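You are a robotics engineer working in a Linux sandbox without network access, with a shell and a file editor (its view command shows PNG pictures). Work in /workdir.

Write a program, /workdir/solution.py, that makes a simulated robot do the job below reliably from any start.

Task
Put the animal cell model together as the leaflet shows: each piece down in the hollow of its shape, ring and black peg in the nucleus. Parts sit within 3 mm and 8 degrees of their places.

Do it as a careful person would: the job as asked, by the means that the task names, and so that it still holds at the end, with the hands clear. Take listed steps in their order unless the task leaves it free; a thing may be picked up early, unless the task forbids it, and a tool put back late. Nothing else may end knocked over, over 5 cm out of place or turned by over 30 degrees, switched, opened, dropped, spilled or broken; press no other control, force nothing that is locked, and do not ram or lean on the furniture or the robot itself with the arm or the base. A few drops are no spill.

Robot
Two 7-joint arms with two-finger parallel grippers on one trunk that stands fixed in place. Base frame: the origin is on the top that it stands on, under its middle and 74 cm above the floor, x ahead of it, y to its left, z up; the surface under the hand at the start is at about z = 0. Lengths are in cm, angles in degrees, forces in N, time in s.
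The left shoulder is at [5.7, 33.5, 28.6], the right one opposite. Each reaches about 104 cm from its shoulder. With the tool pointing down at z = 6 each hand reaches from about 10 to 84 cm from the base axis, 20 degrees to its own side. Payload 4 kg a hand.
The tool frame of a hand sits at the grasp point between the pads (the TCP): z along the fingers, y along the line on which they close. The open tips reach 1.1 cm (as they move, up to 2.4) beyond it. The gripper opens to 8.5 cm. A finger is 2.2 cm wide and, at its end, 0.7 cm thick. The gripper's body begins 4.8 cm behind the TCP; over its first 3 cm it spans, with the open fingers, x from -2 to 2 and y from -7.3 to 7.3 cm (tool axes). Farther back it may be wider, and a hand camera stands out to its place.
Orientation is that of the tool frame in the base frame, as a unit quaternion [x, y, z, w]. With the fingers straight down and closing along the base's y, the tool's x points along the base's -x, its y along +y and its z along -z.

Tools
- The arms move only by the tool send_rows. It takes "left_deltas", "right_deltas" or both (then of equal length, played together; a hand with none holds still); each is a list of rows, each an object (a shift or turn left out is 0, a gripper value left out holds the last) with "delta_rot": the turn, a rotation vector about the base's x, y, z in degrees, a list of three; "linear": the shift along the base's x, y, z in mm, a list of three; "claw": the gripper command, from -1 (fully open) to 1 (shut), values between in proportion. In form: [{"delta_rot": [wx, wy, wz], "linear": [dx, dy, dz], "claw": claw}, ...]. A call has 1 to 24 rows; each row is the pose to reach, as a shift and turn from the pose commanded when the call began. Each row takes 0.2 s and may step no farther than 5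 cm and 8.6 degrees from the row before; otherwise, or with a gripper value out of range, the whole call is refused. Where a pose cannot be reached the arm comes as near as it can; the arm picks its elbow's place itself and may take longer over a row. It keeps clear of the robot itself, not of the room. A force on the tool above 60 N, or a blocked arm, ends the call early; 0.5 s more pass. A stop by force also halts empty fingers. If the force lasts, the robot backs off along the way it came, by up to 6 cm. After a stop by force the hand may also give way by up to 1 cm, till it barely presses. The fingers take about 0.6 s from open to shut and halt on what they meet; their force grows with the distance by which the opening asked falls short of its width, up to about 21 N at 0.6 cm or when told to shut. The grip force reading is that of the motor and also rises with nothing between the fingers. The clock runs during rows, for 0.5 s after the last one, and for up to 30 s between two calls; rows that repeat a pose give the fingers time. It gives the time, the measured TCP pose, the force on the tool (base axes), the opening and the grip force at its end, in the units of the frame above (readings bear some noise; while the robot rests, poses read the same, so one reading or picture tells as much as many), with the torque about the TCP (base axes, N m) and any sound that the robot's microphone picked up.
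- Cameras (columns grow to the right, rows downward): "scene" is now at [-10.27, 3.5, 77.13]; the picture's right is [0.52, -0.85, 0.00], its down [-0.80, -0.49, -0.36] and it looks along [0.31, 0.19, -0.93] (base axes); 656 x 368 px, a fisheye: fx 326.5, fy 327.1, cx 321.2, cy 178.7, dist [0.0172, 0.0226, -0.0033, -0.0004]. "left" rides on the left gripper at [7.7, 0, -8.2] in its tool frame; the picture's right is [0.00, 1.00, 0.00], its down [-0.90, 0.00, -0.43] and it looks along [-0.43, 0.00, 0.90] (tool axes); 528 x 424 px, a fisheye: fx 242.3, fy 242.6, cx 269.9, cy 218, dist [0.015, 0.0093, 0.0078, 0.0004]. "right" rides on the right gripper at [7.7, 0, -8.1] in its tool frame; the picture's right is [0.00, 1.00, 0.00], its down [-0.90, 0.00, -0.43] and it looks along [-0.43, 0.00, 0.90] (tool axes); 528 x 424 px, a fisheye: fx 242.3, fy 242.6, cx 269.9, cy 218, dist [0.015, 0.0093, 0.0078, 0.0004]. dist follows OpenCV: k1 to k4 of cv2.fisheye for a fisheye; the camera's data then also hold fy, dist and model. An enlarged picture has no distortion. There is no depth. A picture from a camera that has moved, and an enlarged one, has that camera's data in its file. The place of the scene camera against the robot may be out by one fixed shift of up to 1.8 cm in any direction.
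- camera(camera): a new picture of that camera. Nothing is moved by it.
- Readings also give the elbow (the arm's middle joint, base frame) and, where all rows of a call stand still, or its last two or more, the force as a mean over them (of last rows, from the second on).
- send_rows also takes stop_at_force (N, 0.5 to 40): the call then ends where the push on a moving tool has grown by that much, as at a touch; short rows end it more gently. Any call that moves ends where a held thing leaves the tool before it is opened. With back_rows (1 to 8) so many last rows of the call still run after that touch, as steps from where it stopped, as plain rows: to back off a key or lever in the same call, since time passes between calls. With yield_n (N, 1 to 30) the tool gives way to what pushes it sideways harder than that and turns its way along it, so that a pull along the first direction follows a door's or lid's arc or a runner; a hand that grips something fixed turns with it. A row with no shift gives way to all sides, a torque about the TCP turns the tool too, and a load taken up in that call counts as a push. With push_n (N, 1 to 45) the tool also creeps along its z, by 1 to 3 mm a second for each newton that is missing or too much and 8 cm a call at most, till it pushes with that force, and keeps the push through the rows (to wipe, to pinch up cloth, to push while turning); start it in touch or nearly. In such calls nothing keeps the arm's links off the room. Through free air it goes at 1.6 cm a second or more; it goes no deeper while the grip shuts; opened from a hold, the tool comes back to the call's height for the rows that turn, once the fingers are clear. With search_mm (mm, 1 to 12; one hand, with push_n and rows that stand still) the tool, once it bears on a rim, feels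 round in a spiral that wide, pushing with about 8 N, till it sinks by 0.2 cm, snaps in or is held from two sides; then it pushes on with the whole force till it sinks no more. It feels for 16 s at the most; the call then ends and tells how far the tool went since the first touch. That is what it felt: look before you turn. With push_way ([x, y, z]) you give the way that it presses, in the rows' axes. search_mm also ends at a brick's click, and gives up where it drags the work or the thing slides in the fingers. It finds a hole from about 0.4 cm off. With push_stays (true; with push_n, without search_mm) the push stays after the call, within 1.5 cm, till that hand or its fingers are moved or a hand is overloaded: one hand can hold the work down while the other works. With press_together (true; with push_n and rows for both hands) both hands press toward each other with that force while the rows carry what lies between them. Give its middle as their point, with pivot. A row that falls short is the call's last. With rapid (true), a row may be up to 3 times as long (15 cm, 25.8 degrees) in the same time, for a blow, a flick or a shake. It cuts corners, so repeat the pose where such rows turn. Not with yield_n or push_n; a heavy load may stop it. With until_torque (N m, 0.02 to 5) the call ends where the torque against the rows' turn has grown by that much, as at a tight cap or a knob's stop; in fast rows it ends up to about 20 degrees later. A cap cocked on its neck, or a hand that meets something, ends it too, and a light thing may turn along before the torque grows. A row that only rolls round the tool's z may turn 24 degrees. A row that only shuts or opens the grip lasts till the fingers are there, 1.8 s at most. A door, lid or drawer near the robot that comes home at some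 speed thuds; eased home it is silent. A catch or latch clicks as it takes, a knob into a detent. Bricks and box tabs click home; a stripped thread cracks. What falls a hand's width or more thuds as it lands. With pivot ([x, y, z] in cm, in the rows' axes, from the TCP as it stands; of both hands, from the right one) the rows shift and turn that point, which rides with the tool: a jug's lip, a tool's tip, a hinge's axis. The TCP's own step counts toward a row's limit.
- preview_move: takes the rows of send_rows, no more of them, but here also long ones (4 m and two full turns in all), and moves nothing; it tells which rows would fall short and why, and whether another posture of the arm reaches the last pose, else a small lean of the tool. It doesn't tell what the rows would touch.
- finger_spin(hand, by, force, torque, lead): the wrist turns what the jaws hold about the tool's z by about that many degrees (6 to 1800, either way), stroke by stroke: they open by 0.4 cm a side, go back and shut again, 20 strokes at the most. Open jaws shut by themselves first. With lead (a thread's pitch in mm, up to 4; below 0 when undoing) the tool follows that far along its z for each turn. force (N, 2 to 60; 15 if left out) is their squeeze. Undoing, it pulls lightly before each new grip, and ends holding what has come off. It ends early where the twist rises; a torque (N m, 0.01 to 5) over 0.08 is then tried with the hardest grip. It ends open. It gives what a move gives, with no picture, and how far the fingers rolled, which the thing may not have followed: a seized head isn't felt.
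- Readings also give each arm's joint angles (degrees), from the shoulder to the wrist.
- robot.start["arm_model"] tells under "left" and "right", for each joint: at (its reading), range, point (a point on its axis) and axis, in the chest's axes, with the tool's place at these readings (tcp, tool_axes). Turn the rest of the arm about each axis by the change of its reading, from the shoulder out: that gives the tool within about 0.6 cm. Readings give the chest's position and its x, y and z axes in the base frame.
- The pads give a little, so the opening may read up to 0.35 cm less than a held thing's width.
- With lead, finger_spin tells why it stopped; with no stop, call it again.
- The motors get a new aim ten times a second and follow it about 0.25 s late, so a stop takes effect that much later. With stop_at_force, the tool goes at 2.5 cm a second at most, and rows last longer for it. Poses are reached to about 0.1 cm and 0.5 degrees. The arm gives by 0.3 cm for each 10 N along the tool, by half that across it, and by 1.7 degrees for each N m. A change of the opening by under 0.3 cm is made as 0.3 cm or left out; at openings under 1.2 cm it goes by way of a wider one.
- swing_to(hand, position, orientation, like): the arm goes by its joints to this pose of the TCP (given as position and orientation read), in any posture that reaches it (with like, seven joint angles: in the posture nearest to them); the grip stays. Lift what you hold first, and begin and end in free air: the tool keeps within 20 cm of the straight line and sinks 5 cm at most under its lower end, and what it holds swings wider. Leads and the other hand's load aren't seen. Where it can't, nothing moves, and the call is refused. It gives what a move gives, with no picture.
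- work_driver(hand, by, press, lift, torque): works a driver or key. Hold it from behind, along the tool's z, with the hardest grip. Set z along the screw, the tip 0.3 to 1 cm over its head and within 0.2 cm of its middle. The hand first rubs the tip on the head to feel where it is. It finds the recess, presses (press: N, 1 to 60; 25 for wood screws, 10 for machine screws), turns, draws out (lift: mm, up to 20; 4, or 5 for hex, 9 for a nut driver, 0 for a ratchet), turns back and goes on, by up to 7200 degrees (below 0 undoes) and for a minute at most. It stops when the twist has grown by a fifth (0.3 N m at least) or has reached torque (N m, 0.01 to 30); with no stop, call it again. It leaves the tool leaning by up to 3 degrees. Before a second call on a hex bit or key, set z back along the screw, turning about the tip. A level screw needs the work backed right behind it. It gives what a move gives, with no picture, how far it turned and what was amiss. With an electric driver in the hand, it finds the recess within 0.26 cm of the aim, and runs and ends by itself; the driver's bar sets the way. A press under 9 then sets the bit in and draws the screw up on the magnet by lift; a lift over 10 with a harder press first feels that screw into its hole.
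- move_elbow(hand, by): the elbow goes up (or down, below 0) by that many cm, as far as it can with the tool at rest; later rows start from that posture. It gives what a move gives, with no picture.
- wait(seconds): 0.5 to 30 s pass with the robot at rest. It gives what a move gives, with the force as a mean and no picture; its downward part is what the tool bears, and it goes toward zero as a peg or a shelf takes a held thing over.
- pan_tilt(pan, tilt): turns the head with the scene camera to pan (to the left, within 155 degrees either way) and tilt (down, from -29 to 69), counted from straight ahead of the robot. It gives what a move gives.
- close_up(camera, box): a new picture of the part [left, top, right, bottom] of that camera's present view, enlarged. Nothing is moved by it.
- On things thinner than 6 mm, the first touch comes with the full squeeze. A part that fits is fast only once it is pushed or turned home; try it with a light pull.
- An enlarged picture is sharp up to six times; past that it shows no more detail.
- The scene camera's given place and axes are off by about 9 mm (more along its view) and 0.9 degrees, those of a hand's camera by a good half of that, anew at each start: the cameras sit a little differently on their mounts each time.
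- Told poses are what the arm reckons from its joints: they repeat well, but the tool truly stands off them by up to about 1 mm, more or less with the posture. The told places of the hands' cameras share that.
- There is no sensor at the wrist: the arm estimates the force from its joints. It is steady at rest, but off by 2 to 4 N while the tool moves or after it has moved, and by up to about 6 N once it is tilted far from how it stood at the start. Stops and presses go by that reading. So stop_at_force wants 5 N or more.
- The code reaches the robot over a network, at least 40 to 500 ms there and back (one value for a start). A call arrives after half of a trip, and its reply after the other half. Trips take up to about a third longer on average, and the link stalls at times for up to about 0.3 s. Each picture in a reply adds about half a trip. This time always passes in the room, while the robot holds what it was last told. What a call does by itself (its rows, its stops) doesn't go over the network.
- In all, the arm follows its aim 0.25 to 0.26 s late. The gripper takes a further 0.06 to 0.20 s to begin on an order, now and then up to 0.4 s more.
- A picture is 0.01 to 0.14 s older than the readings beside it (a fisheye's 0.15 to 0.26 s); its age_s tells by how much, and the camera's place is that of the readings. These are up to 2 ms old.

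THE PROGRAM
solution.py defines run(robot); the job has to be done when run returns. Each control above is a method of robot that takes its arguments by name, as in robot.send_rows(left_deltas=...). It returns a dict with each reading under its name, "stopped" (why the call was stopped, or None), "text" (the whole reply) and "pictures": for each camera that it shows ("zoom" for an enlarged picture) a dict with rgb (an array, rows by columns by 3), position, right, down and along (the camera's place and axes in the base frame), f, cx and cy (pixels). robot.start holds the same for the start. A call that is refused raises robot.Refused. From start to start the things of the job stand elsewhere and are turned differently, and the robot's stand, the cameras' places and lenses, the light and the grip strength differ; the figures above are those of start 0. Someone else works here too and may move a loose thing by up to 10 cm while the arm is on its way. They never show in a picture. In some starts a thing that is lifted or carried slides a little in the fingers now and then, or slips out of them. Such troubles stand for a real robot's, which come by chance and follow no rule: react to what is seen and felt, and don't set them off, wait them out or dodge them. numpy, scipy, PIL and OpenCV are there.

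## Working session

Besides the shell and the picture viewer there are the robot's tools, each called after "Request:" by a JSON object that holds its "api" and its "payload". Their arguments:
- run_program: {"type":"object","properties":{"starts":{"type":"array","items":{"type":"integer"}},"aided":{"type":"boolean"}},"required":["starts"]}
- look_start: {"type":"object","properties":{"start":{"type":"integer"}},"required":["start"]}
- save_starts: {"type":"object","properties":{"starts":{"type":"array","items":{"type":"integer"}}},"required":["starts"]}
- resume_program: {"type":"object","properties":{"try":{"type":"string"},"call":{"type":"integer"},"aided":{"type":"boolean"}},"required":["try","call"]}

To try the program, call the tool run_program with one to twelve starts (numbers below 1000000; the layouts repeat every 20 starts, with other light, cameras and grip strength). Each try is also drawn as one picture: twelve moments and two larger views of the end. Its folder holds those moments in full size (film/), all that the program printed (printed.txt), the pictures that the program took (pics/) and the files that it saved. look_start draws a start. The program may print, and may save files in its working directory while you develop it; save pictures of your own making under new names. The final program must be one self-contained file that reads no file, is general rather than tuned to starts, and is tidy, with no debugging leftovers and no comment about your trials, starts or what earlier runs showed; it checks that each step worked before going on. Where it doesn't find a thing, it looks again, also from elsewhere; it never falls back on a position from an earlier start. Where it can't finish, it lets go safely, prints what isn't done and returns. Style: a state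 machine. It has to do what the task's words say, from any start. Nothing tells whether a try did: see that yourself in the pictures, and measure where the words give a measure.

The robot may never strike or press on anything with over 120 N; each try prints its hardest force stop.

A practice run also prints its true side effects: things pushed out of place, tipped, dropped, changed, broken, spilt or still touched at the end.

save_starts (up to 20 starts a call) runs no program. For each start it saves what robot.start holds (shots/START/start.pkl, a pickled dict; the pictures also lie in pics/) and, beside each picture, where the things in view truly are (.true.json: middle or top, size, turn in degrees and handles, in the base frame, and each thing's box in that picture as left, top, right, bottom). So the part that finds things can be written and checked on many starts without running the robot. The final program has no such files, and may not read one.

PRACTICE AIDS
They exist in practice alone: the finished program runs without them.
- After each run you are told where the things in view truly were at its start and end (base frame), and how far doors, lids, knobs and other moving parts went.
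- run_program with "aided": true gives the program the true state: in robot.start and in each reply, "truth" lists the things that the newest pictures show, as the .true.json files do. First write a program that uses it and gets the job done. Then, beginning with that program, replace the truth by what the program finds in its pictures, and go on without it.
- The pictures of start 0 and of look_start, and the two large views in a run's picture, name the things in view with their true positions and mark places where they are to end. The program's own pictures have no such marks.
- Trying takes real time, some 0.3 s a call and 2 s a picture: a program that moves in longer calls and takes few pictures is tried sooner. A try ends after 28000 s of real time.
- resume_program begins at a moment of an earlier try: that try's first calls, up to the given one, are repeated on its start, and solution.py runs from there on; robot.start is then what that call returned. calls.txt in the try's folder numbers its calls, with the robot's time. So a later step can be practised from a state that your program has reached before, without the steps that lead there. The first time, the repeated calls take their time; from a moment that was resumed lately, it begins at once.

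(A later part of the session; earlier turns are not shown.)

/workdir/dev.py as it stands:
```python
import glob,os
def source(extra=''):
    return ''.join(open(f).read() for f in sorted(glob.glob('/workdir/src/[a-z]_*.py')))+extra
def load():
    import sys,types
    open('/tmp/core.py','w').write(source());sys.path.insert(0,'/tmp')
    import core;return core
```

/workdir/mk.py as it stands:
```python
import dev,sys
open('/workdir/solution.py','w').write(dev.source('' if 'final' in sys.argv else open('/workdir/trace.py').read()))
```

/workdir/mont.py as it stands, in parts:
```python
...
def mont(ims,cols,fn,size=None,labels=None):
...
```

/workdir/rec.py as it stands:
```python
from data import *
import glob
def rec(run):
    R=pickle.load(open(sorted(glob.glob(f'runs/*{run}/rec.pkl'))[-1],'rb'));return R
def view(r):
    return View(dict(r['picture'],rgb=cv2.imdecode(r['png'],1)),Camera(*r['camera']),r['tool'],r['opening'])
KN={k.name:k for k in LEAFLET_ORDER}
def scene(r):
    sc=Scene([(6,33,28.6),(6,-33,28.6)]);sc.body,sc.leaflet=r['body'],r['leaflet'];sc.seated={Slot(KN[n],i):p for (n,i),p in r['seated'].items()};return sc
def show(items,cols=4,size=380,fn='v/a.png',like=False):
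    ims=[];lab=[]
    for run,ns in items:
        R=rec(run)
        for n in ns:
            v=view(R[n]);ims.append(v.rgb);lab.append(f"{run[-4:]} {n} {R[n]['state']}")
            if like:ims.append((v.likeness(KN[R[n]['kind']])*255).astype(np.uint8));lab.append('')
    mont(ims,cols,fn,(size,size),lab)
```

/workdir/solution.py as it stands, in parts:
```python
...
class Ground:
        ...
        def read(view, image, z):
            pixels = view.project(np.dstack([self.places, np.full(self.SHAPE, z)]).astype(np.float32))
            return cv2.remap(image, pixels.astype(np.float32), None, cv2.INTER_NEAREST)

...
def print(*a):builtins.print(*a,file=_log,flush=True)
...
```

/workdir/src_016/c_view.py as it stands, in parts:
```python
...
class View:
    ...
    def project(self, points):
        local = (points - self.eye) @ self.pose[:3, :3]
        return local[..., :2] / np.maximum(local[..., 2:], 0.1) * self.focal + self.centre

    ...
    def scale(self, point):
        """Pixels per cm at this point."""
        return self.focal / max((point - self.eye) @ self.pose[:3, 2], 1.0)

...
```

Request:
{"api": "run_program", "payload": {"starts": [324,341,342,346,347,349,350,351,352,355,356,359], "aided": false}}

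```text
start 324: the program ran to its end; ended at 821 s after 486 calls; force stops 0; side effects: none; picture: runs/016_start324/film.png
truly, at the start (base frame, cm): model nucleus middle [23.6, 27.9, 1.8], turned -134.0 degrees; rough reticulum middle [46.9, 39.6, 1.9], turned -108.0 degrees; smooth reticulum middle [48.2, -31.6, 1.9], turned -113.0 degrees; golgi body middle [44.8, -39.5, 1.9], turned -54.0 degrees; model mitochondrion middle [40.2, 37.0, 1.9], turned 104.0 degrees; model mitochondrion middle [38.6, -32.6, 1.9], turned -92.0 degrees; model mitochondrion middle [41.1, -46.8, 1.5], turned 158.0 degrees; model lysosome middle [44.1, 30.4, 1.9], turned 103.0 degrees; model lysosome middle [30.8, -32.1, 1.9], turned -96.0 degrees; model peroxisome middle [38.4, -40.3, 1.9], turned -113.0 degrees; model vacuole middle [27.7, 19.8, 1.9], turned 55.0 degrees; model centrosome middle [23.7, -41.2, 1.9], turned 140.0 degrees; chromatin ring middle [20.8, 37.0, 1.4], turned -39.0 degrees; model nucleolus middle [44.1, 16.2, 2.2], turned -28.0 degrees; cell model body middle [27.5, -2.8, 1.7], turned 163.0 degrees; leaflet middle [62.5, -3.0, 13.3], turned -90.0 degrees
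truly, at the end (base frame, cm): model nucleus middle [28.9, -3.9, 3.6], turned 149.0 degrees; rough reticulum middle [30.0, -8.2, 3.7], turned -167.0 degrees; smooth reticulum middle [20.4, -6.7, 3.7], turned 144.0 degrees; golgi body middle [22.4, -0.3, 3.7], turned 63.0 degrees; model mitochondrion middle [16.8, -1.2, 3.7], turned 98.0 degrees; model mitochondrion middle [39.0, -4.8, 3.7], turned -96.0 degrees; model mitochondrion middle [28.3, 4.8, 3.7], turned -11.0 degrees; model lysosome middle [18.3, 3.6, 3.7], turned 11.0 degrees; model lysosome middle [35.3, -10.7, 3.7], turned -96.0 degrees; model peroxisome middle [22.7, 5.2, 3.7], turned 53.0 degrees; model vacuole middle [37.3, 0.1, 3.7], turned -52.0 degrees; model centrosome middle [32.9, 1.5, 3.7], turned 178.0 degrees; chromatin ring middle [28.9, -4.0, 5.0], turned -37.0 degrees; model nucleolus middle [28.9, -4.0, 5.6], turned -76.0 degrees; cell model body middle [27.5, -2.8, 1.7], turned 163.0 degrees; parts board middle [35.3, -32.6, 0.3], turned -96.0 degrees
14 seated; clock 820 real 766 chro:carry>PUT_B chro:put_b>SET_D chro:set_d>INSPE pero:grasp>INSPE pero:inspe>CHOOS

start 341: the program ran to its end; ended at 734 s after 579 calls; force stops 0; side effects: none; picture: runs/016_start341/film.png
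truly, at the start (base frame, cm): model nucleus middle [36.0, 45.9, 1.8], turned 4.0 degrees; rough reticulum middle [47.8, 49.2, 1.9], turned -33.0 degrees; smooth reticulum middle [33.9, -25.7, 1.9], turned 132.0 degrees; golgi body middle [43.4, -33.4, 1.9], turned -123.0 degrees; model mitochondrion middle [43.2, 38.6, 1.9], turned 155.0 degrees; model mitochondrion middle [45.2, -23.5, 1.9], turned -33.0 degrees; model mitochondrion middle [18.2, -13.8, 1.1], turned -71.0 degrees; model lysosome middle [23.0, 43.8, 1.9], turned 123.0 degrees; model lysosome middle [50.6, -33.5, 1.3], turned -44.0 degrees; model peroxisome middle [31.0, -33.1, 1.9], turned -178.0 degrees; model vacuole middle [21.9, 49.4, 1.9], turned 154.0 degrees; model centrosome middle [22.1, -31.0, 1.9], turned -114.0 degrees; chromatin ring middle [23.1, 32.7, 1.6], turned 46.0 degrees; model nucleolus middle [29.8, 33.3, 2.2], turned -71.0 degrees; cell model body middle [28.7, 7.5, 1.7], turned 27.0 degrees; parts board middle [34.8, -25.1, 0.3], turned -93.0 degrees
truly, at the end (base frame, cm): model nucleus middle [27.0, 7.8, 3.6], turned -129.0 degrees; rough reticulum middle [23.3, 10.2, 3.7], turned 57.0 degrees; smooth reticulum middle [31.1, 15.7, 3.7], turned 7.0 degrees; golgi body middle [34.1, 9.5, 3.7], turned -74.0 degrees; model mitochondrion middle [19.0, 1.4, 3.7], turned 128.0 degrees; model mitochondrion middle [33.5, 1.9, 3.7], turned -148.0 degrees; model mitochondrion middle [37.5, 14.2, 3.7], turned -38.0 degrees; model lysosome middle [17.6, 8.2, 3.7], turned 89.0 degrees; model lysosome middle [39.9, 9.6, 3.7], turned 12.0 degrees; model peroxisome middle [37.8, 5.5, 3.7], turned -143.0 degrees; model vacuole middle [23.6, -1.0, 3.7], turned -8.0 degrees; model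 centrosome middle [27.8, 1.0, 3.7], turned 41.0 degrees; chromatin ring middle [26.9, 7.7, 5.0], turned 72.0 degrees; model nucleolus middle [26.9, 7.8, 5.6], turned -46.0 degrees; cell model body middle [28.8, 7.9, 1.7], turned 27.0 degrees; parts board middle [35.2, 38.1, 0.3], turned -91.0 degrees
14 seated; clock 734 real 742 nucl:align>ALIGN nucl:align>DROPP nucl:dropp>CHOOS nucl:inspe>CHOOS roug:carry>DROPP roug:dropp>CHOOS smoo:grasp>DROPP smoo:dropp>CHOOS smoo:carry>DROPP smoo:dropp>CHOOS golg:grasp>DROPP golg:dropp>CHOOS mito:carry>SET_D mito:set_d>INSPE mito:grasp>DROPP mito:dropp>CHOOS

start 342: the program ran to its end; ended at 603 s after 476 calls; force stops 0; side effects: none; picture: runs/016_start342/film.png
truly, at the start (base frame, cm): model nucleus middle [34.3, 44.5, 1.8], turned 175.0 degrees; rough reticulum middle [44.9, 37.5, 1.9], turned -83.0 degrees; smooth reticulum middle [48.4, -13.5, 1.9], turned -12.0 degrees; golgi body middle [45.4, -33.2, 1.9], turned 51.0 degrees; model mitochondrion middle [19.1, 44.3, 1.3], turned 95.0 degrees; model mitochondrion middle [34.5, -13.0, 1.9], turned 77.0 degrees; model mitochondrion middle [20.0, -32.0, 1.7], turned 7.0 degrees; model lysosome middle [28.7, 37.4, 1.9], turned 39.0 degrees; model lysosome middle [30.7, -23.1, 1.9], turned -90.0 degrees; model peroxisome middle [31.8, -33.3, 1.9], turned -126.0 degrees; model vacuole middle [19.8, 25.1, 1.3], turned 168.0 degrees; model centrosome middle [21.2, -13.6, 1.9], turned 65.0 degrees; chromatin ring middle [36.9, 31.3, 1.6], turned -156.0 degrees; model nucleolus middle [35.4, 38.0, 2.2], turned 55.0 degrees; cell model body middle [35.0, 7.0, 1.7], turned -90.0 degrees; leaflet middle [62.5, 7.0, 13.3], turned -90.0 degrees
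truly, at the end (base frame, cm): model nucleus middle [35.5, 8.7, 3.6], turned 84.0 degrees; rough reticulum middle [39.4, 10.9, 3.7], turned -61.0 degrees; smooth reticulum middle [40.8, 1.5, 3.7], turned -110.0 degrees; golgi body middle [34.0, 1.5, 3.7], turned 169.0 degrees; model mitochondrion middle [36.6, -3.6, 3.7], turned -156.0 degrees; model mitochondrion middle [27.4, 5.6, 3.7], turned 94.0 degrees; model mitochondrion middle [33.5, 18.7, 3.7], turned 10.0 degrees; model lysosome middle [40.2, 16.8, 3.7], turned -37.0 degrees; model lysosome middle [31.3, -3.7, 3.7], turned -105.0 degrees; model peroxisome middle [28.7, 0.2, 3.7], turned -80.0 degrees; model vacuole middle [29.3, 15.8, 3.7], turned -125.0 degrees; model centrosome middle [29.3, 10.9, 3.7], turned -75.0 degrees; chromatin ring middle [35.6, 8.7, 5.0], turned 129.0 degrees; model nucleolus middle [35.6, 8.8, 5.6], turned -35.0 degrees; cell model body middle [35.0, 7.0, 1.7], turned -90.0 degrees; parts board middle [35.4, 39.2, 0.3], turned -95.0 degrees
14 seated; clock 603 real 619 cent:inser>ALIGN

start 346: the program ran to its end; ended at 725 s after 529 calls; force stops 0; side effects: none; picture: runs/016_start346/film.png
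truly, at the start (base frame, cm): model nucleus middle [38.1, 27.2, 1.8], turned 100.0 degrees; rough reticulum middle [45.6, 43.3, 1.9], turned -109.0 degrees; smooth reticulum middle [31.6, -23.4, 1.9], turned 156.0 degrees; golgi body middle [51.6, -30.7, 1.6], turned -1.0 degrees; model mitochondrion middle [50.4, 32.4, 1.9], turned -48.0 degrees; model mitochondrion middle [50.9, -24.9, 1.6], turned 150.0 degrees; model mitochondrion middle [34.4, -36.5, 1.7], turned -71.0 degrees; model lysosome middle [37.8, 38.4, 1.9], turned -123.0 degrees; model lysosome middle [43.2, -32.6, 1.9], turned -46.0 degrees; model peroxisome middle [38.4, -28.6, 1.9], turned -28.0 degrees; model vacuole middle [25.9, 35.5, 1.9], turned -101.0 degrees; model centrosome middle [22.9, -29.7, 1.9], turned 55.0 degrees; chromatin ring middle [21.0, 44.3, 1.4], turned -118.0 degrees; model nucleolus middle [51.7, 23.4, 0.8], turned -168.0 degrees; cell model body middle [33.7, 6.2, 1.7], turned -89.0 degrees; leaflet middle [62.5, 7.0, 13.3], turned -90.0 degrees
truly, at the end (base frame, cm): model nucleus middle [34.3, 7.9, 3.6], turned 40.0 degrees; rough reticulum middle [38.0, 10.2, 3.7], turned -59.0 degrees; smooth reticulum middle [39.6, 0.8, 3.7], turned -108.0 degrees; golgi body middle [32.9, 0.7, 3.7], turned 171.0 degrees; model mitochondrion middle [35.6, -4.4, 3.7], turned -154.0 degrees; model mitochondrion middle [32.1, 17.8, 3.7], turned 12.0 degrees; model mitochondrion middle [26.2, 4.6, 3.7], turned 96.0 degrees; model lysosome middle [38.7, 16.1, 3.7], turned 162.0 degrees; model lysosome middle [30.4, -4.5, 3.7], turned -30.0 degrees; model peroxisome middle [27.6, -0.7, 3.7], turned 41.0 degrees; model vacuole middle [27.8, 14.8, 3.7], turned -124.0 degrees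; model centrosome middle [27.9, 10.1, 3.7], turned -74.0 degrees; chromatin ring middle [34.3, 7.9, 5.0], turned 92.0 degrees; model nucleolus middle [34.3, 7.9, 5.6], turned 31.0 degrees; cell model body middle [33.7, 6.2, 1.7], turned -89.0 degrees; parts board middle [36.1, 37.4, 0.3], turned -91.0 degrees
14 seated; clock 724 real 711 blac:plan>INSPE blac:carry>SET_D blac:set_d>INSPE blac:carry>SET_D blac:set_d>INSPE

start 347: the program ran to its end; ended at 625 s after 447 calls; force stops 0; side effects: none; picture: runs/016_start347/film.png
truly, at the start (base frame, cm): model nucleus middle [20.7, 41.5, 1.8], turned -89.0 degrees; rough reticulum middle [41.7, 44.0, 1.9], turned -178.0 degrees; smooth reticulum middle [51.3, -24.4, 1.5], turned -163.0 degrees; golgi body middle [43.9, -34.4, 1.9], turned -120.0 degrees; model mitochondrion middle [33.7, 24.7, 1.9], turned -174.0 degrees; model mitochondrion middle [43.1, -27.2, 1.9], turned 33.0 degrees; model mitochondrion middle [21.8, -28.5, 1.9], turned 161.0 degrees; model lysosome middle [19.3, 26.6, 1.3], turned 104.0 degrees; model lysosome middle [52.0, -34.0, 1.3], turned 98.0 degrees; model peroxisome middle [31.9, -37.6, 1.9], turned -29.0 degrees; model vacuole middle [31.4, 40.3, 1.9], turned 10.0 degrees; model centrosome middle [29.7, -22.0, 1.9], turned 70.0 degrees; chromatin ring middle [40.2, 22.9, 1.6], turned 170.0 degrees; model nucleolus middle [34.4, 32.5, 2.2], turned -94.0 degrees; cell model body middle [36.1, 1.0, 1.7], turned 85.0 degrees; leaflet middle [61.7, 4.1, 13.3], turned -88.0 degrees
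truly, at the end (base frame, cm): model nucleus middle [35.3, -0.6, 3.6], turned -80.0 degrees; rough reticulum middle [31.4, -2.5, 3.7], turned 116.0 degrees; smooth reticulum middle [30.8, 7.0, 3.7], turned 66.0 degrees; golgi body middle [37.5, 6.4, 3.7], turned -15.0 degrees; model mitochondrion middle [36.4, -10.7, 3.7], turned -174.0 degrees; model mitochondrion middle [35.3, 11.7, 3.7], turned 20.0 degrees; model mitochondrion middle [43.7, 1.9, 3.7], turned -90.0 degrees; model lysosome middle [40.5, 11.5, 3.7], turned 39.0 degrees; model lysosome middle [30.0, -8.3, 3.7], turned 93.0 degrees; model peroxisome middle [42.9, 7.4, 3.7], turned -25.0 degrees; model vacuole middle [41.0, -8.0, 3.7], turned -130.0 degrees; model centrosome middle [41.4, -3.3, 3.7], turned 101.0 degrees; chromatin ring middle [35.3, -0.6, 5.0], turned 105.0 degrees; model nucleolus middle [35.3, -0.6, 5.6], turned 170.0 degrees; cell model body middle [36.1, 1.0, 1.7], turned 85.0 degrees; parts board middle [35.0, 32.5, 0.3], turned -90.0 degrees
14 seated; clock 625 real 627

start 349: the program ran to its end; ended at 697 s after 500 calls; force stops 0; side effects: none; picture: runs/016_start349/film.png
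truly, at the start (base frame, cm): model nucleus middle [33.9, 19.3, 1.8], turned 82.0 degrees; rough reticulum middle [38.5, 37.3, 1.9], turned 101.0 degrees; smooth reticulum middle [43.3, -30.7, 1.9], turned -9.0 degrees; golgi body middle [43.0, -41.2, 1.9], turned -70.0 degrees; model mitochondrion middle [30.9, 31.2, 1.9], turned 36.0 degrees; model mitochondrion middle [29.7, -23.7, 1.9], turned -60.0 degrees; model mitochondrion middle [25.6, -47.4, 1.1], turned -159.0 degrees; model lysosome middle [43.2, 23.4, 1.9], turned -68.0 degrees; model lysosome middle [25.5, -33.5, 1.9], turned -90.0 degrees; model peroxisome middle [30.6, -41.3, 1.9], turned 123.0 degrees; model vacuole middle [18.2, 30.7, 1.9], turned -99.0 degrees; model centrosome middle [22.3, -21.6, 1.9], turned -39.0 degrees; chromatin ring middle [22.0, 16.8, 1.6], turned 33.0 degrees; model nucleolus middle [23.0, 25.3, 2.2], turned -42.0 degrees; cell model body middle [25.9, -1.9, 1.7], turned -168.0 degrees; leaflet middle [57.5, -3.0, 13.3], turned -90.0 degrees
truly, at the end (base frame, cm): model nucleus middle [27.7, -2.2, 3.6], turned 8.0 degrees; rough reticulum middle [30.7, -5.4, 3.7], turned -138.0 degrees; smooth reticulum middle [21.7, -8.7, 3.7], turned 172.0 degrees; golgi body middle [20.3, -2.2, 3.7], turned 92.0 degrees; model mitochondrion middle [22.8, 5.1, 3.7], turned 18.0 degrees; model mitochondrion middle [37.0, 1.9, 3.7], turned -68.0 degrees; model mitochondrion middle [15.8, -5.6, 3.7], turned 127.0 degrees; model lysosome middle [14.7, -0.6, 3.7], turned 169.0 degrees; model lysosome middle [36.6, -5.0, 3.7], turned -94.0 degrees; model peroxisome middle [17.8, 2.7, 3.7], turned -98.0 degrees; model vacuole middle [33.2, 5.5, 3.7], turned -23.0 degrees; model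 centrosome middle [28.6, 4.5, 3.7], turned -153.0 degrees; chromatin ring middle [27.7, -2.2, 5.0], turned -15.0 degrees; model nucleolus middle [27.7, -2.2, 5.6], turned -105.0 degrees; cell model body middle [25.9, -1.9, 1.7], turned -168.0 degrees; parts board middle [30.0, -33.5, 0.3], turned -90.0 degrees
14 seated; clock 697 real 704 mito:carry>SET_D mito:set_d>INSPE vacu:carry>SET_D vacu:set_d>INSPE

start 350: the program ran to its end; ended at 744 s after 453 calls; force stops 0; side effects: none; picture: runs/016_start350/film.png
truly, at the start (base frame, cm): model nucleus middle [20.8, 27.9, 1.8], turned 76.0 degrees; rough reticulum middle [45.6, 46.4, 1.8], turned 159.0 degrees; smooth reticulum middle [36.5, -15.0, 1.9], turned 142.0 degrees; golgi body middle [41.6, -31.6, 1.9], turned 56.0 degrees; model mitochondrion middle [32.9, 41.2, 1.9], turned 66.0 degrees; model mitochondrion middle [27.8, -14.7, 1.9], turned 58.0 degrees; model mitochondrion middle [21.6, -17.5, 1.9], turned 159.0 degrees; model lysosome middle [30.5, 46.7, 1.9], turned 0.0 degrees; model lysosome middle [25.5, -23.5, 1.9], turned -90.0 degrees; model peroxisome middle [28.9, -34.2, 1.9], turned 176.0 degrees; model vacuole middle [15.7, 43.4, 1.9], turned -74.0 degrees; model centrosome middle [24.2, -36.6, 1.6], turned -69.0 degrees; chromatin ring middle [19.6, 35.4, 1.6], turned 47.0 degrees; model nucleolus middle [30.0, 50.8, 1.6], turned -37.0 degrees; cell model body middle [23.3, 5.0, 1.7], turned -12.0 degrees; parts board middle [30.0, -23.5, 0.3], turned -90.0 degrees
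truly, at the end (base frame, cm): model nucleus middle [21.8, 6.0, 3.6], turned 64.0 degrees; rough reticulum middle [20.4, 10.2, 3.7], turned 19.0 degrees; smooth reticulum middle [30.0, 9.5, 3.7], turned -32.0 degrees; golgi body middle [28.4, 2.9, 3.7], turned -112.0 degrees; model mitochondrion middle [11.6, 6.2, 3.7], turned 88.0 degrees; model mitochondrion middle [23.2, -2.7, 3.7], turned 172.0 degrees; model mitochondrion middle [34.1, 4.4, 3.7], turned -77.0 degrees; model lysosome middle [14.9, 12.2, 3.7], turned -178.0 degrees; model lysosome middle [33.0, -0.7, 3.7], turned -103.0 degrees; model peroxisome middle [28.7, -2.6, 3.7], turned 178.0 degrees; model vacuole middle [13.6, 1.3, 3.7], turned 132.0 degrees; model centrosome middle [18.3, 0.3, 3.7], turned 2.0 degrees; chromatin ring middle [21.8, 6.0, 5.0], turned 35.0 degrees; model nucleolus middle [21.8, 6.0, 5.6], turned 145.0 degrees; cell model body middle [23.3, 5.0, 1.7], turned -12.0 degrees; parts board middle [29.6, 37.7, 0.3], turned -91.0 degrees
14 seated; clock 744 real 713

start 351: the program ran to its end; ended at 774 s after 484 calls; force stops 0; side effects: none; picture: runs/016_start351/film.png
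truly, at the start (base frame, cm): model nucleus middle [30.7, 46.8, 1.8], turned 81.0 degrees; rough reticulum middle [15.4, 52.4, 1.8], turned 168.0 degrees; smooth reticulum middle [42.1, -16.9, 1.9], turned -167.0 degrees; golgi body middle [37.9, -25.3, 1.9], turned -122.0 degrees; model mitochondrion middle [31.4, 55.6, 1.3], turned -135.0 degrees; model mitochondrion middle [32.2, -14.7, 1.9], turned 117.0 degrees; model mitochondrion middle [22.9, -28.6, 1.9], turned 77.0 degrees; model lysosome middle [44.7, 29.7, 1.9], turned -134.0 degrees; model lysosome middle [45.5, -27.9, 1.3], turned 97.0 degrees; model peroxisome middle [29.5, -28.9, 1.9], turned 44.0 degrees; model vacuole middle [20.8, 41.6, 1.9], turned -5.0 degrees; model centrosome middle [14.3, -9.8, 1.7], turned 135.0 degrees; chromatin ring middle [39.0, 32.7, 1.6], turned 2.0 degrees; model nucleolus middle [23.0, 33.7, 2.2], turned 113.0 degrees; cell model body middle [26.9, 11.4, 1.7], turned 165.0 degrees; leaflet middle [57.5, 12.0, 13.3], turned -90.0 degrees
truly, at the end (base frame, cm): model nucleus middle [28.4, 10.2, 3.6], turned -54.0 degrees; rough reticulum middle [29.5, 6.0, 3.7], turned -164.0 degrees; smooth reticulum middle [20.0, 7.2, 3.7], turned 146.0 degrees; golgi body middle [21.8, 13.7, 3.7], turned 64.0 degrees; model mitochondrion middle [16.2, 12.5, 3.7], turned 100.0 degrees; model mitochondrion middle [38.5, 9.7, 3.7], turned -95.0 degrees; model mitochondrion middle [27.3, 19.1, 3.7], turned -10.0 degrees; model lysosome middle [35.1, 3.8, 3.7], turned 165.0 degrees; model lysosome middle [17.5, 17.5, 3.7], turned -99.0 degrees; model peroxisome middle [21.9, 19.2, 3.7], turned 115.0 degrees; model vacuole middle [36.8, 14.5, 3.7], turned -50.0 degrees; model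 centrosome middle [32.1, 15.9, 3.7], turned -180.0 degrees; chromatin ring middle [28.3, 10.2, 5.0], turned -88.0 degrees; model nucleolus middle [28.4, 10.2, 5.6], turned 67.0 degrees; cell model body middle [26.9, 11.4, 1.7], turned 165.0 degrees; parts board middle [31.0, 41.2, 0.3], turned -90.0 degrees
14 seated; clock 774 real 747 roug:carry>SET_D roug:set_d>INSPE cent:plan>INSPE

start 352: the program ran to its end; ended at 771 s after 503 calls; force stops 0; side effects: none; picture: runs/016_start352/film.png
truly, at the start (base frame, cm): model nucleus middle [18.8, 25.0, 1.8], turned 142.0 degrees; rough reticulum middle [39.8, 32.2, 1.9], turned -98.0 degrees; smooth reticulum middle [36.1, -25.2, 1.9], turned 90.0 degrees; golgi body middle [37.0, -41.9, 1.9], turned 110.0 degrees; model mitochondrion middle [26.7, 32.2, 1.9], turned 52.0 degrees; model mitochondrion middle [36.1, -34.2, 1.9], turned -2.0 degrees; model mitochondrion middle [19.5, -44.4, 1.9], turned 84.0 degrees; model lysosome middle [29.7, 14.3, 1.5], turned 8.0 degrees; model lysosome middle [30.5, -39.3, 1.9], turned -47.0 degrees; model peroxisome middle [46.4, -43.7, 1.3], turned -27.0 degrees; model vacuole middle [16.7, 17.5, 1.9], turned -160.0 degrees; model centrosome middle [19.0, -24.0, 1.9], turned 15.0 degrees; chromatin ring middle [16.0, 39.2, 1.4], turned -111.0 degrees; model nucleolus middle [27.8, 18.0, 2.2], turned -1.0 degrees; cell model body middle [30.0, -3.0, 1.7], turned -90.0 degrees; leaflet middle [56.7, -1.7, 13.3], turned -93.0 degrees
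truly, at the end (base frame, cm): model nucleus middle [30.5, -1.3, 3.6], turned 66.0 degrees; rough reticulum middle [34.4, 1.0, 3.7], turned -61.0 degrees; smooth reticulum middle [35.7, -8.6, 3.7], turned -110.0 degrees; golgi body middle [29.0, -8.6, 3.7], turned 170.0 degrees; model mitochondrion middle [28.6, 8.8, 3.7], turned 10.0 degrees; model mitochondrion middle [22.5, -4.5, 3.7], turned 95.0 degrees; model mitochondrion middle [31.5, -13.7, 3.7], turned -155.0 degrees; model lysosome middle [35.1, 6.8, 3.7], turned -7.0 degrees; model lysosome middle [26.4, -13.6, 3.7], turned -34.0 degrees; model peroxisome middle [23.7, -9.9, 3.7], turned 100.0 degrees; model vacuole middle [24.3, 5.7, 3.7], turned -125.0 degrees; model centrosome middle [24.3, 1.0, 3.7], turned -74.0 degrees; chromatin ring middle [30.6, -1.2, 5.0], turned -149.0 degrees; model nucleolus middle [30.6, -1.3, 5.6], turned -48.0 degrees; cell model body middle [30.0, -3.0, 1.7], turned -90.0 degrees; parts board middle [30.0, -33.5, 0.3], turned -90.0 degrees
14 seated; clock 771 real 738 chro:plan>INSPE smoo:grasp>DROPP smoo:dropp>CHOOS golg:grasp>INSPE

start 355: the program ran to its end; ended at 899 s after 672 calls; force stops 0; side effects: none; picture: runs/016_start355/film.png
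truly, at the start (base frame, cm): model nucleus middle [30.7, 22.8, 1.8], turned -24.0 degrees; rough reticulum middle [40.1, 38.3, 1.9], turned -95.0 degrees; smooth reticulum middle [47.3, -28.9, 1.6], turned -56.0 degrees; golgi body middle [30.9, -38.6, 1.9], turned 89.0 degrees; model mitochondrion middle [24.7, 33.3, 1.9], turned -174.0 degrees; model mitochondrion middle [31.0, -28.2, 1.9], turned 93.0 degrees; model mitochondrion middle [23.6, -16.3, 1.8], turned 86.0 degrees; model lysosome middle [44.2, 27.8, 1.9], turned 118.0 degrees; model lysosome middle [38.1, -37.9, 1.9], turned 31.0 degrees; model peroxisome middle [44.7, -39.2, 1.9], turned -138.0 degrees; model vacuole middle [16.1, 45.6, 1.6], turned 144.0 degrees; model centrosome middle [17.9, -23.1, 1.9], turned 34.0 degrees; chromatin ring middle [16.7, 35.6, 1.6], turned -83.0 degrees; model nucleolus middle [29.7, 32.2, 2.2], turned -35.0 degrees; cell model body middle [21.5, 4.7, 1.7], turned 179.0 degrees; leaflet middle [57.5, 2.0, 13.3], turned -90.0 degrees
truly, at the end (base frame, cm): model nucleus middle [23.2, 4.0, 3.6], turned -139.0 degrees; rough reticulum middle [25.4, 0.1, 3.7], turned -151.0 degrees; smooth reticulum middle [15.9, -1.0, 3.7], turned 160.0 degrees; golgi body middle [16.1, 5.6, 3.7], turned 78.0 degrees; model mitochondrion middle [33.3, 5.8, 3.7], turned -81.0 degrees; model mitochondrion middle [10.9, 3.2, 3.7], turned 114.0 degrees; model mitochondrion middle [20.1, 12.3, 3.7], turned 5.0 degrees; model lysosome middle [31.2, -0.7, 3.7], turned 42.0 degrees; model lysosome middle [10.9, 8.5, 3.7], turned -151.0 degrees; model peroxisome middle [14.7, 11.1, 3.7], turned -51.0 degrees; model vacuole middle [30.3, 10.2, 3.7], turned -32.0 degrees; model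 centrosome middle [25.5, 10.3, 3.7], turned -166.0 degrees; chromatin ring middle [23.3, 4.0, 5.0], turned -39.0 degrees; model nucleolus middle [23.3, 4.0, 5.6], turned -81.0 degrees; cell model body middle [21.5, 4.7, 1.7], turned 179.0 degrees; parts board middle [30.6, 33.1, 0.3], turned -87.0 degrees
14 seated; clock 899 real 874 nucl:carry>DROPP nucl:dropp>CHOOS nucl:carry>SET_D nucl:set_d>INSPE golg:grasp>DROPP golg:dropp>CHOOS cent:carry>DROPP cent:dropp>CHOOS cent:carry>SET_D cent:set_d>INSPE cent:carry>DROPP cent:dropp>CHOOS cent:carry>SET_D cent:set_d>INSPE vacu:carry>SET_D vacu:set_d>INSPE

start 356: the program ran to its end; ended at 824 s after 559 calls; force stops 0; side effects: none; picture: runs/016_start356/film.png
truly, at the start (base frame, cm): model nucleus middle [38.7, 31.9, 1.8], turned 97.0 degrees; rough reticulum middle [50.4, 40.0, 1.8], turned 107.0 degrees; smooth reticulum middle [40.3, -24.2, 1.9], turned 64.0 degrees; golgi body middle [50.0, -34.4, 1.8], turned -5.0 degrees; model mitochondrion middle [40.4, 39.6, 1.9], turned 107.0 degrees; model mitochondrion middle [33.3, -10.2, 1.1], turned -180.0 degrees; model mitochondrion middle [28.9, -29.5, 1.9], turned -104.0 degrees; model lysosome middle [40.4, 48.7, 1.9], turned -63.0 degrees; model lysosome middle [30.9, -21.0, 1.9], turned 77.0 degrees; model peroxisome middle [51.0, -28.6, 1.3], turned 12.0 degrees; model vacuole middle [34.6, 38.7, 1.9], turned 14.0 degrees; model centrosome middle [24.3, -37.3, 1.3], turned 32.0 degrees; chromatin ring middle [29.8, 28.3, 1.6], turned 104.0 degrees; model nucleolus middle [21.3, 45.8, 2.2], turned 82.0 degrees; cell model body middle [34.9, 7.0, 1.7], turned -90.0 degrees; parts board middle [35.0, -23.5, 0.3], turned -90.0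 degrees
truly, at the end (base frame, cm): model nucleus middle [35.5, 8.7, 3.6], turned 27.0 degrees; rough reticulum middle [39.5, 10.9, 3.7], turned -61.0 degrees; smooth reticulum middle [40.8, 1.4, 3.7], turned -109.0 degrees; golgi body middle [34.1, 1.5, 3.7], turned 170.0 degrees; model mitochondrion middle [27.4, 5.5, 3.7], turned 94.0 degrees; model mitochondrion middle [36.5, -3.6, 3.7], turned -154.0 degrees; model mitochondrion middle [33.5, 18.7, 3.7], turned 11.0 degrees; model lysosome middle [40.2, 16.8, 3.7], turned -138.0 degrees; model lysosome middle [31.4, -3.7, 3.7], turned 61.0 degrees; model peroxisome middle [28.8, 0.1, 3.7], turned 100.0 degrees; model vacuole middle [29.3, 15.7, 3.7], turned 55.0 degrees; model centrosome middle [29.3, 11.0, 3.7], turned -75.0 degrees; chromatin ring middle [35.5, 8.7, 5.0], turned 103.0 degrees; model nucleolus middle [35.6, 8.8, 5.6], turned 82.0 degrees; cell model body middle [34.9, 7.0, 1.7], turned -90.0 degrees; parts board middle [35.0, 37.5, 0.3], turned -90.0 degrees
14 seated; clock 824 real 796 roug:grasp>INSPE roug:inspe>CHOOS cent:carry>SET_D cent:set_d>INSPE mito:carry>SET_D mito:set_d>INSPE mito:carry>SET_D mito:set_d>INSPE

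start 359: the program ran to its end; ended at 803 s after 507 calls; force stops 0; side effects: none; picture: runs/016_start359/film.png
truly, at the start (base frame, cm): model nucleus middle [16.9, 28.6, 1.8], turned 24.0 degrees; rough reticulum middle [43.4, 43.8, 1.8], turned -49.0 degrees; smooth reticulum middle [35.0, -13.9, 1.3], turned 95.0 degrees; golgi body middle [38.2, -39.1, 1.9], turned 56.0 degrees; model mitochondrion middle [14.7, 45.0, 1.3], turned -114.0 degrees; model mitochondrion middle [27.0, -20.6, 1.9], turned 154.0 degrees; model mitochondrion middle [16.6, -22.5, 1.9], turned -165.0 degrees; model lysosome middle [41.1, 28.3, 1.9], turned 13.0 degrees; model lysosome middle [47.3, -36.6, 1.3], turned -36.0 degrees; model peroxisome middle [27.0, -36.8, 1.9], turned -110.0 degrees; model vacuole middle [43.4, 21.7, 1.9], turned 172.0 degrees; model centrosome middle [14.2, -40.3, 1.6], turned 156.0 degrees; chromatin ring middle [23.4, 45.3, 1.4], turned 78.0 degrees; model nucleolus middle [33.1, 24.2, 2.2], turned 85.0 degrees; cell model body middle [23.0, 3.5, 1.7], turned 170.0 degrees; leaflet middle [57.4, 1.2, 13.3], turned -89.0 degrees
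truly, at the end (base frame, cm): model nucleus middle [24.5, 2.6, 3.6], turned 58.0 degrees; rough reticulum middle [26.1, -1.6, 3.7], turned -161.0 degrees; smooth reticulum middle [16.6, -1.2, 3.7], turned 151.0 degrees; golgi body middle [17.7, 5.3, 3.7], turned 70.0 degrees; model mitochondrion middle [12.2, 3.7, 3.7], turned 105.0 degrees; model mitochondrion middle [34.7, 2.7, 3.7], turned -90.0 degrees; model mitochondrion middle [22.9, 11.1, 3.7], turned -5.0 degrees; model lysosome middle [31.8, -3.4, 3.7], turned -87.0 degrees; model lysosome middle [13.0, 8.8, 3.7], turned 136.0 degrees; model peroxisome middle [17.3, 10.8, 3.7], turned -60.0 degrees; model vacuole middle [32.6, 7.6, 3.7], turned 135.0 degrees; model centrosome middle [27.8, 8.4, 3.7], turned -175.0 degrees; chromatin ring middle [24.6, 2.6, 5.0], turned -97.0 degrees; model nucleolus middle [24.6, 2.6, 5.6], turned 15.0 degrees; cell model body middle [23.0, 3.5, 1.7], turned 170.0 degrees; parts board middle [30.0, 32.5, 0.3], turned -90.0 degrees
14 seated; clock 803 real 782 cent:carry>SET_D cent:set_d>INSPE mito:grasp>INSPE mito:inspe>CHOOS mito:carry>SET_D mito:set_d>INSPE
```

```bash
cd /workdir && sed -n '22,66p' runs/016_start341/log.txt | cut -c1-160; python3 - <<'E'
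from rec import *
ims=[];lab=[]
for s in (324,341,342,346,347,349,350,351,352,355,356,359):
    R=rec(f'016_start{s}');r=[r for r in R if r['state']=='review'][0];v=view(r)
    c=v.project(r['body'][:3,3]+(0,0,3)).astype(int);h=int(16*v.scale(r['body'][:3,3]+(0,0,3)))
    im=cv2.copyMakeBorder(v.rgb,h,h,h,h,cv2.BORDER_CONSTANT)[c[1]:c[1]+2*h,c[0]:c[0]+2*h]
    ims.append(im);lab.append(str(s))
mont(ims,4,'v/a.png',(360,360),lab)
E
```

```text
60 l  survey->CHOOSE cpu1.4 
60 l nucleu choose->INSPECT cpu0.0 [36.0, 46.0, 2.0]
    fit [22, 23] q0.76 [35.93, 45.84, 1.92] lean 0
65 l nucleu inspect->PLAN cpu1.0 
65 l nucleu plan->GRASP cpu0.1 slot [27.0, 7.0] tilt 0/0 w5.60 +1.7/1.2 c0.7
    refit [24] nucleu q0.92 n144 [0.03, 0.0, 0.0] [-0.0, -0.0, 0.0]
    feel True [-0.03, 0.03, -0.06] F [-1.6, 1.2, -0.6] w 7.31
    grip 0 -> 5.61 44.8
75 l nucleu grasp->CARRY cpu0.1 
80 l nucleu carry->ALIGN cpu0.0 
    held 25 nucleu q0.90 n96 [0.12, -0.04, 0.07] [-0.1, 1.7, -0.0]
    body [25] [-0.02, 0.06, 0.09] 0.0 s1.00 n106
    ! send_rows stopped in row 2 (left hand): the held thing left the tool; the commanded pose is now the measured one
    feel False [0.03, -0.53, 0.21] F [-1.4, 2.2, -0.3] w 0.0
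83 l nucleu align->ALIGN cpu0.1 
83 l nucleu align->DROPPED cpu0.0 
The nucleus slipped from the fingers.
    grip 6.21 -> 6.19 0.1
90 l nucleu dropped->CHOOSE cpu0.2 
90 l nucleu choose->INSPECT cpu0.0 [27.0, 8.0, 4.0]
    body [28, 29] [0.07, 0.37, -0.03] -0.4 s0.86 n418
    fit [28, 29] q0.74 [26.93, 7.78, 3.68] lean 0
94 l nucleu inspect->CHOOSE cpu0.6 
101 r chroma choose->INSPECT cpu0.0 [23.0, 33.0, 2.0]
    fit [30, 31] q0.77 [23.08, 32.62, 1.65] lean 0
110 r chroma inspect->PLAN cpu0.7 
110 r chroma plan->GRASP cpu0.0 slot [27.0, 8.0] tilt 0/0 w4.00 +1.7/1.2 c1.5
    refit [32] chroma q0.90 n108 [0.04, 0.07, 0.0] [0.0, 0.0, 0.0]
    feel True [0.0, -0.05, -0.09] F [-0.4, -0.8, 1.0] w 5.71
    grip 0 -> 3.94 44.7
120 r chroma grasp->CARRY cpu0.1 
123 r chroma carry->ALIGN cpu0.0 
    held 33 chroma q0.88 n74 [0.01, 0.02, 0.08] [-0.1, 1.0, 0.0]
    body [33] [0.04, -0.02, -0.04] 0.0 s0.96 n106
    feel True [0.01, -0.0, 0.03] F [-1.7, 2.3, 0.0] w 3.94
    held 34 chroma q0.89 n79 [-0.03, 0.03, -0.01] [0.0, -0.1, -0.0]
    body [34] [0.01, 0.0, 0.02] -0.0 s0.96 n100
    feel True [-0.02, 0.03, -0.05] F [-1.5, 1.1, 1.3] w 3.94
127 r chroma align->INSERT cpu0.2 
    feel True [0.01, 0.02, 0.11] F [-1.0, 1.6, 0.5] w 3.94
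    grip 5.2 -> 5.27 0.1
131 r chroma insert->CHECK cpu0.0 
    body [35] [0.0, -0.1, -0.07] 0.0 s1.00 n130
    refit [35] chroma q0.68 n108 [-0.01, 0.01, 0.0] [-0.0, -0.0, -0.0]
    refit [35] chroma q0.68 n108 [-0.01, 0.01, 0.0] [-0.0, -0.0, -0.0]
```

View /workdir/v/a.png

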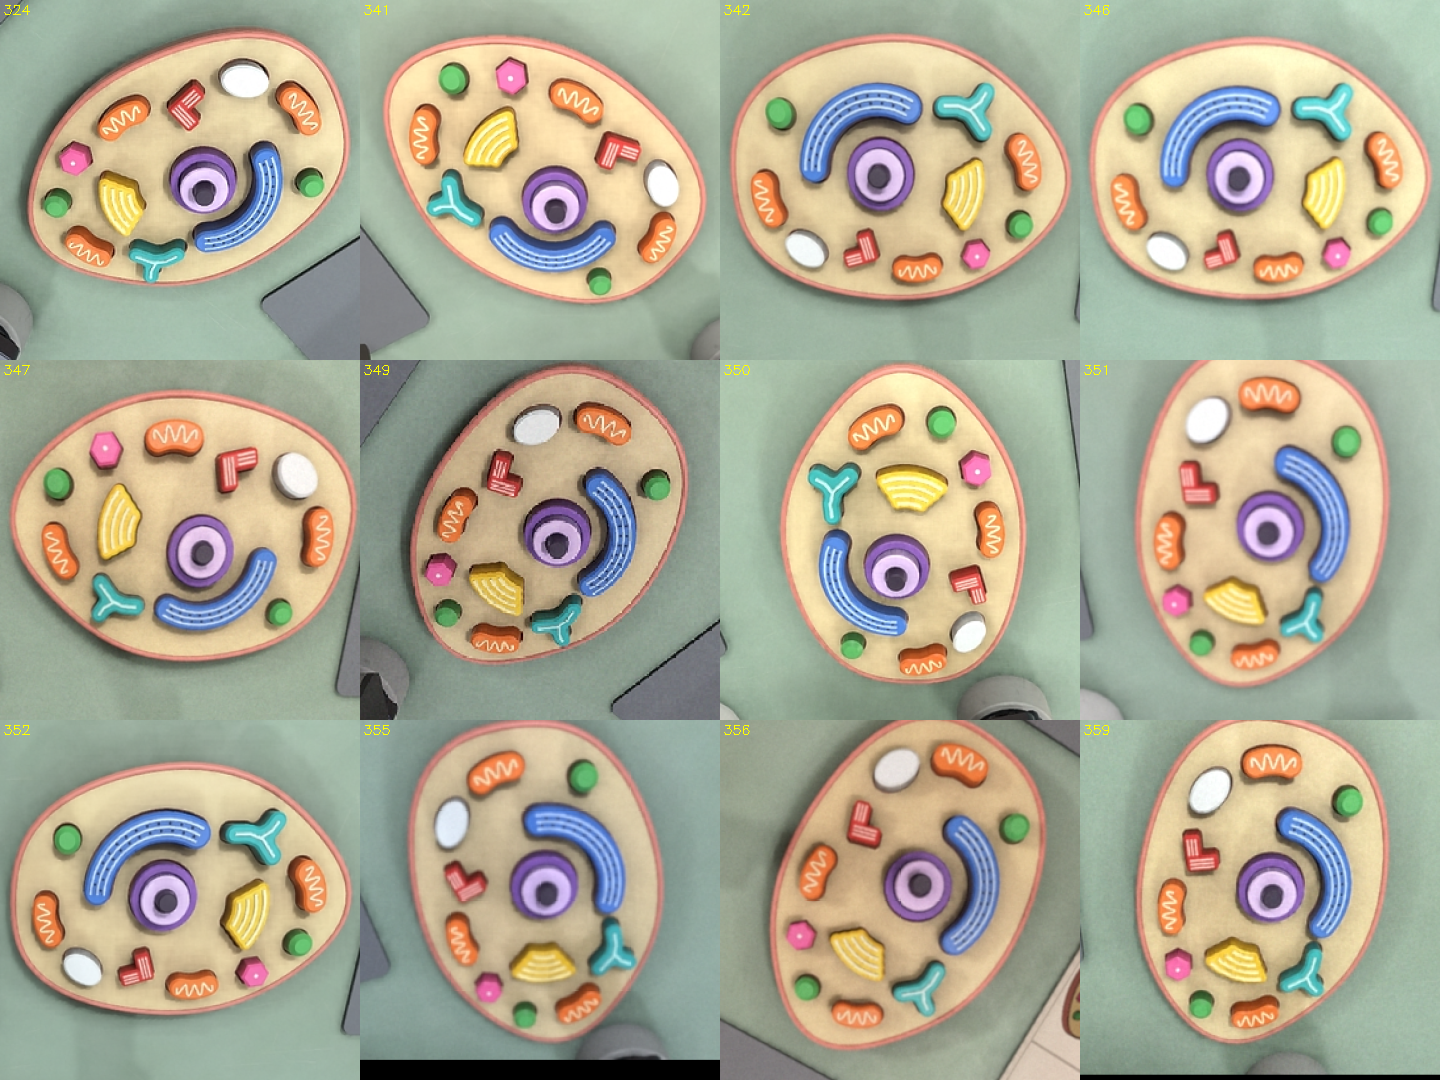

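```bash
cd /workdir && python3 mk.py final && python3 - <<'E'
import ast,re,collections
s=open('solution.py').read();t=ast.parse(s)
words=collections.Counter(re.findall(r'[A-Za-z_]\w*',s))
defs=set()
for n in ast.walk(t):
    if isinstance(n,(ast.FunctionDef,ast.ClassDef)):defs.add(n.name)
    if isinstance(n,ast.Name) and isinstance(n.ctx,ast.Store):defs.add(n.id)
    if isinstance(n,ast.Attribute) and isinstance(n.ctx,ast.Store):defs.add(n.attr)
    if isinstance(n,ast.alias):defs.add(n.asname or n.name)
    if isinstance(n,ast.arg):defs.add(n.arg)
print('used once:',[d for d in defs if words[d]==1])
for f in ast.walk(t):
    if isinstance(f,ast.FunctionDef):
        st={n.id for n in ast.walk(f) if isinstance(n,ast.Name) and isinstance(n.ctx,ast.Store)}|{a.arg for a in f.args.args}
        ld={n.id for n in ast.walk(f) if isinstance(n,ast.Name) and isinstance(n.ctx,ast.Load)}
        u=st-ld-{'_','self','cls'}
        if u:print('unused in',f.name,u)
attrs={n.attr for n in ast.walk(t) if isinstance(n,ast.Attribute) and isinstance(n.ctx,ast.Store)}-{n.attr for n in ast.walk(t) if isinstance(n,ast.Attribute) and isinstance(n.ctx,ast.Load)}
print('attrs never read',attrs)
print(len(s.splitlines()),max(map(len,s.splitlines())))
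E
grep -n 'open(\|truth\|pickle\|print(\|TODO\|debug' solution.py; grep -n '#' solution.py | grep -v '# ---' 
```

```text
used once: ['recover', 'dropped', 'insert', 'survey', 'seek', 'find_body', 'inspect', 'check', 'choose', 'align', 'review']
attrs never read set()
2549 120
1422:            print(f"{name} was refused: {refusal}")
2062:                print(f"{state.name} went wrong: {trouble!r}")
2069:        print(f"Not in place: {', '.join(missing)}." if missing else "The cell model is complete.")
2327:        print(f"The {self.kind.name} slipped from the fingers.")
2382:        print("The cell body was not found.")
2396:        print("The leaflet was not found.")
20:# Rigid motions
110:# Outlines and solids
248:# The kit: its pieces, and the body with their hollows
452:# Pictures
679:# Finding the body, and calibrating a hand's camera on it
682:LIP_BLUR = 0.5  # px by which blur draws a hollow's thin lip toward its dark inside
683:ON_TABLE, UNCALIBRATED = (9, 9, 0.001, 0.001, 0.001, 20), (9, 9, 9, 20, 20, 20)  # leeways of the body's pose
715:    for solid, place in solids:  # the lips of filled hollows lie in shadow
848:# Finding the pieces
1128:# What is known of the table
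1384:# The arms
1707:# Planning a grasp together with the setting down
2013:# The job
2071:    # Finding the way about
2113:    # Choosing the next piece and finding out how it lies
2209:    # Moving a piece
2342:    # Finishing
2368:    # Looking
2484:    # Choosing and changing hands
2507:    # The piece in the hand
```

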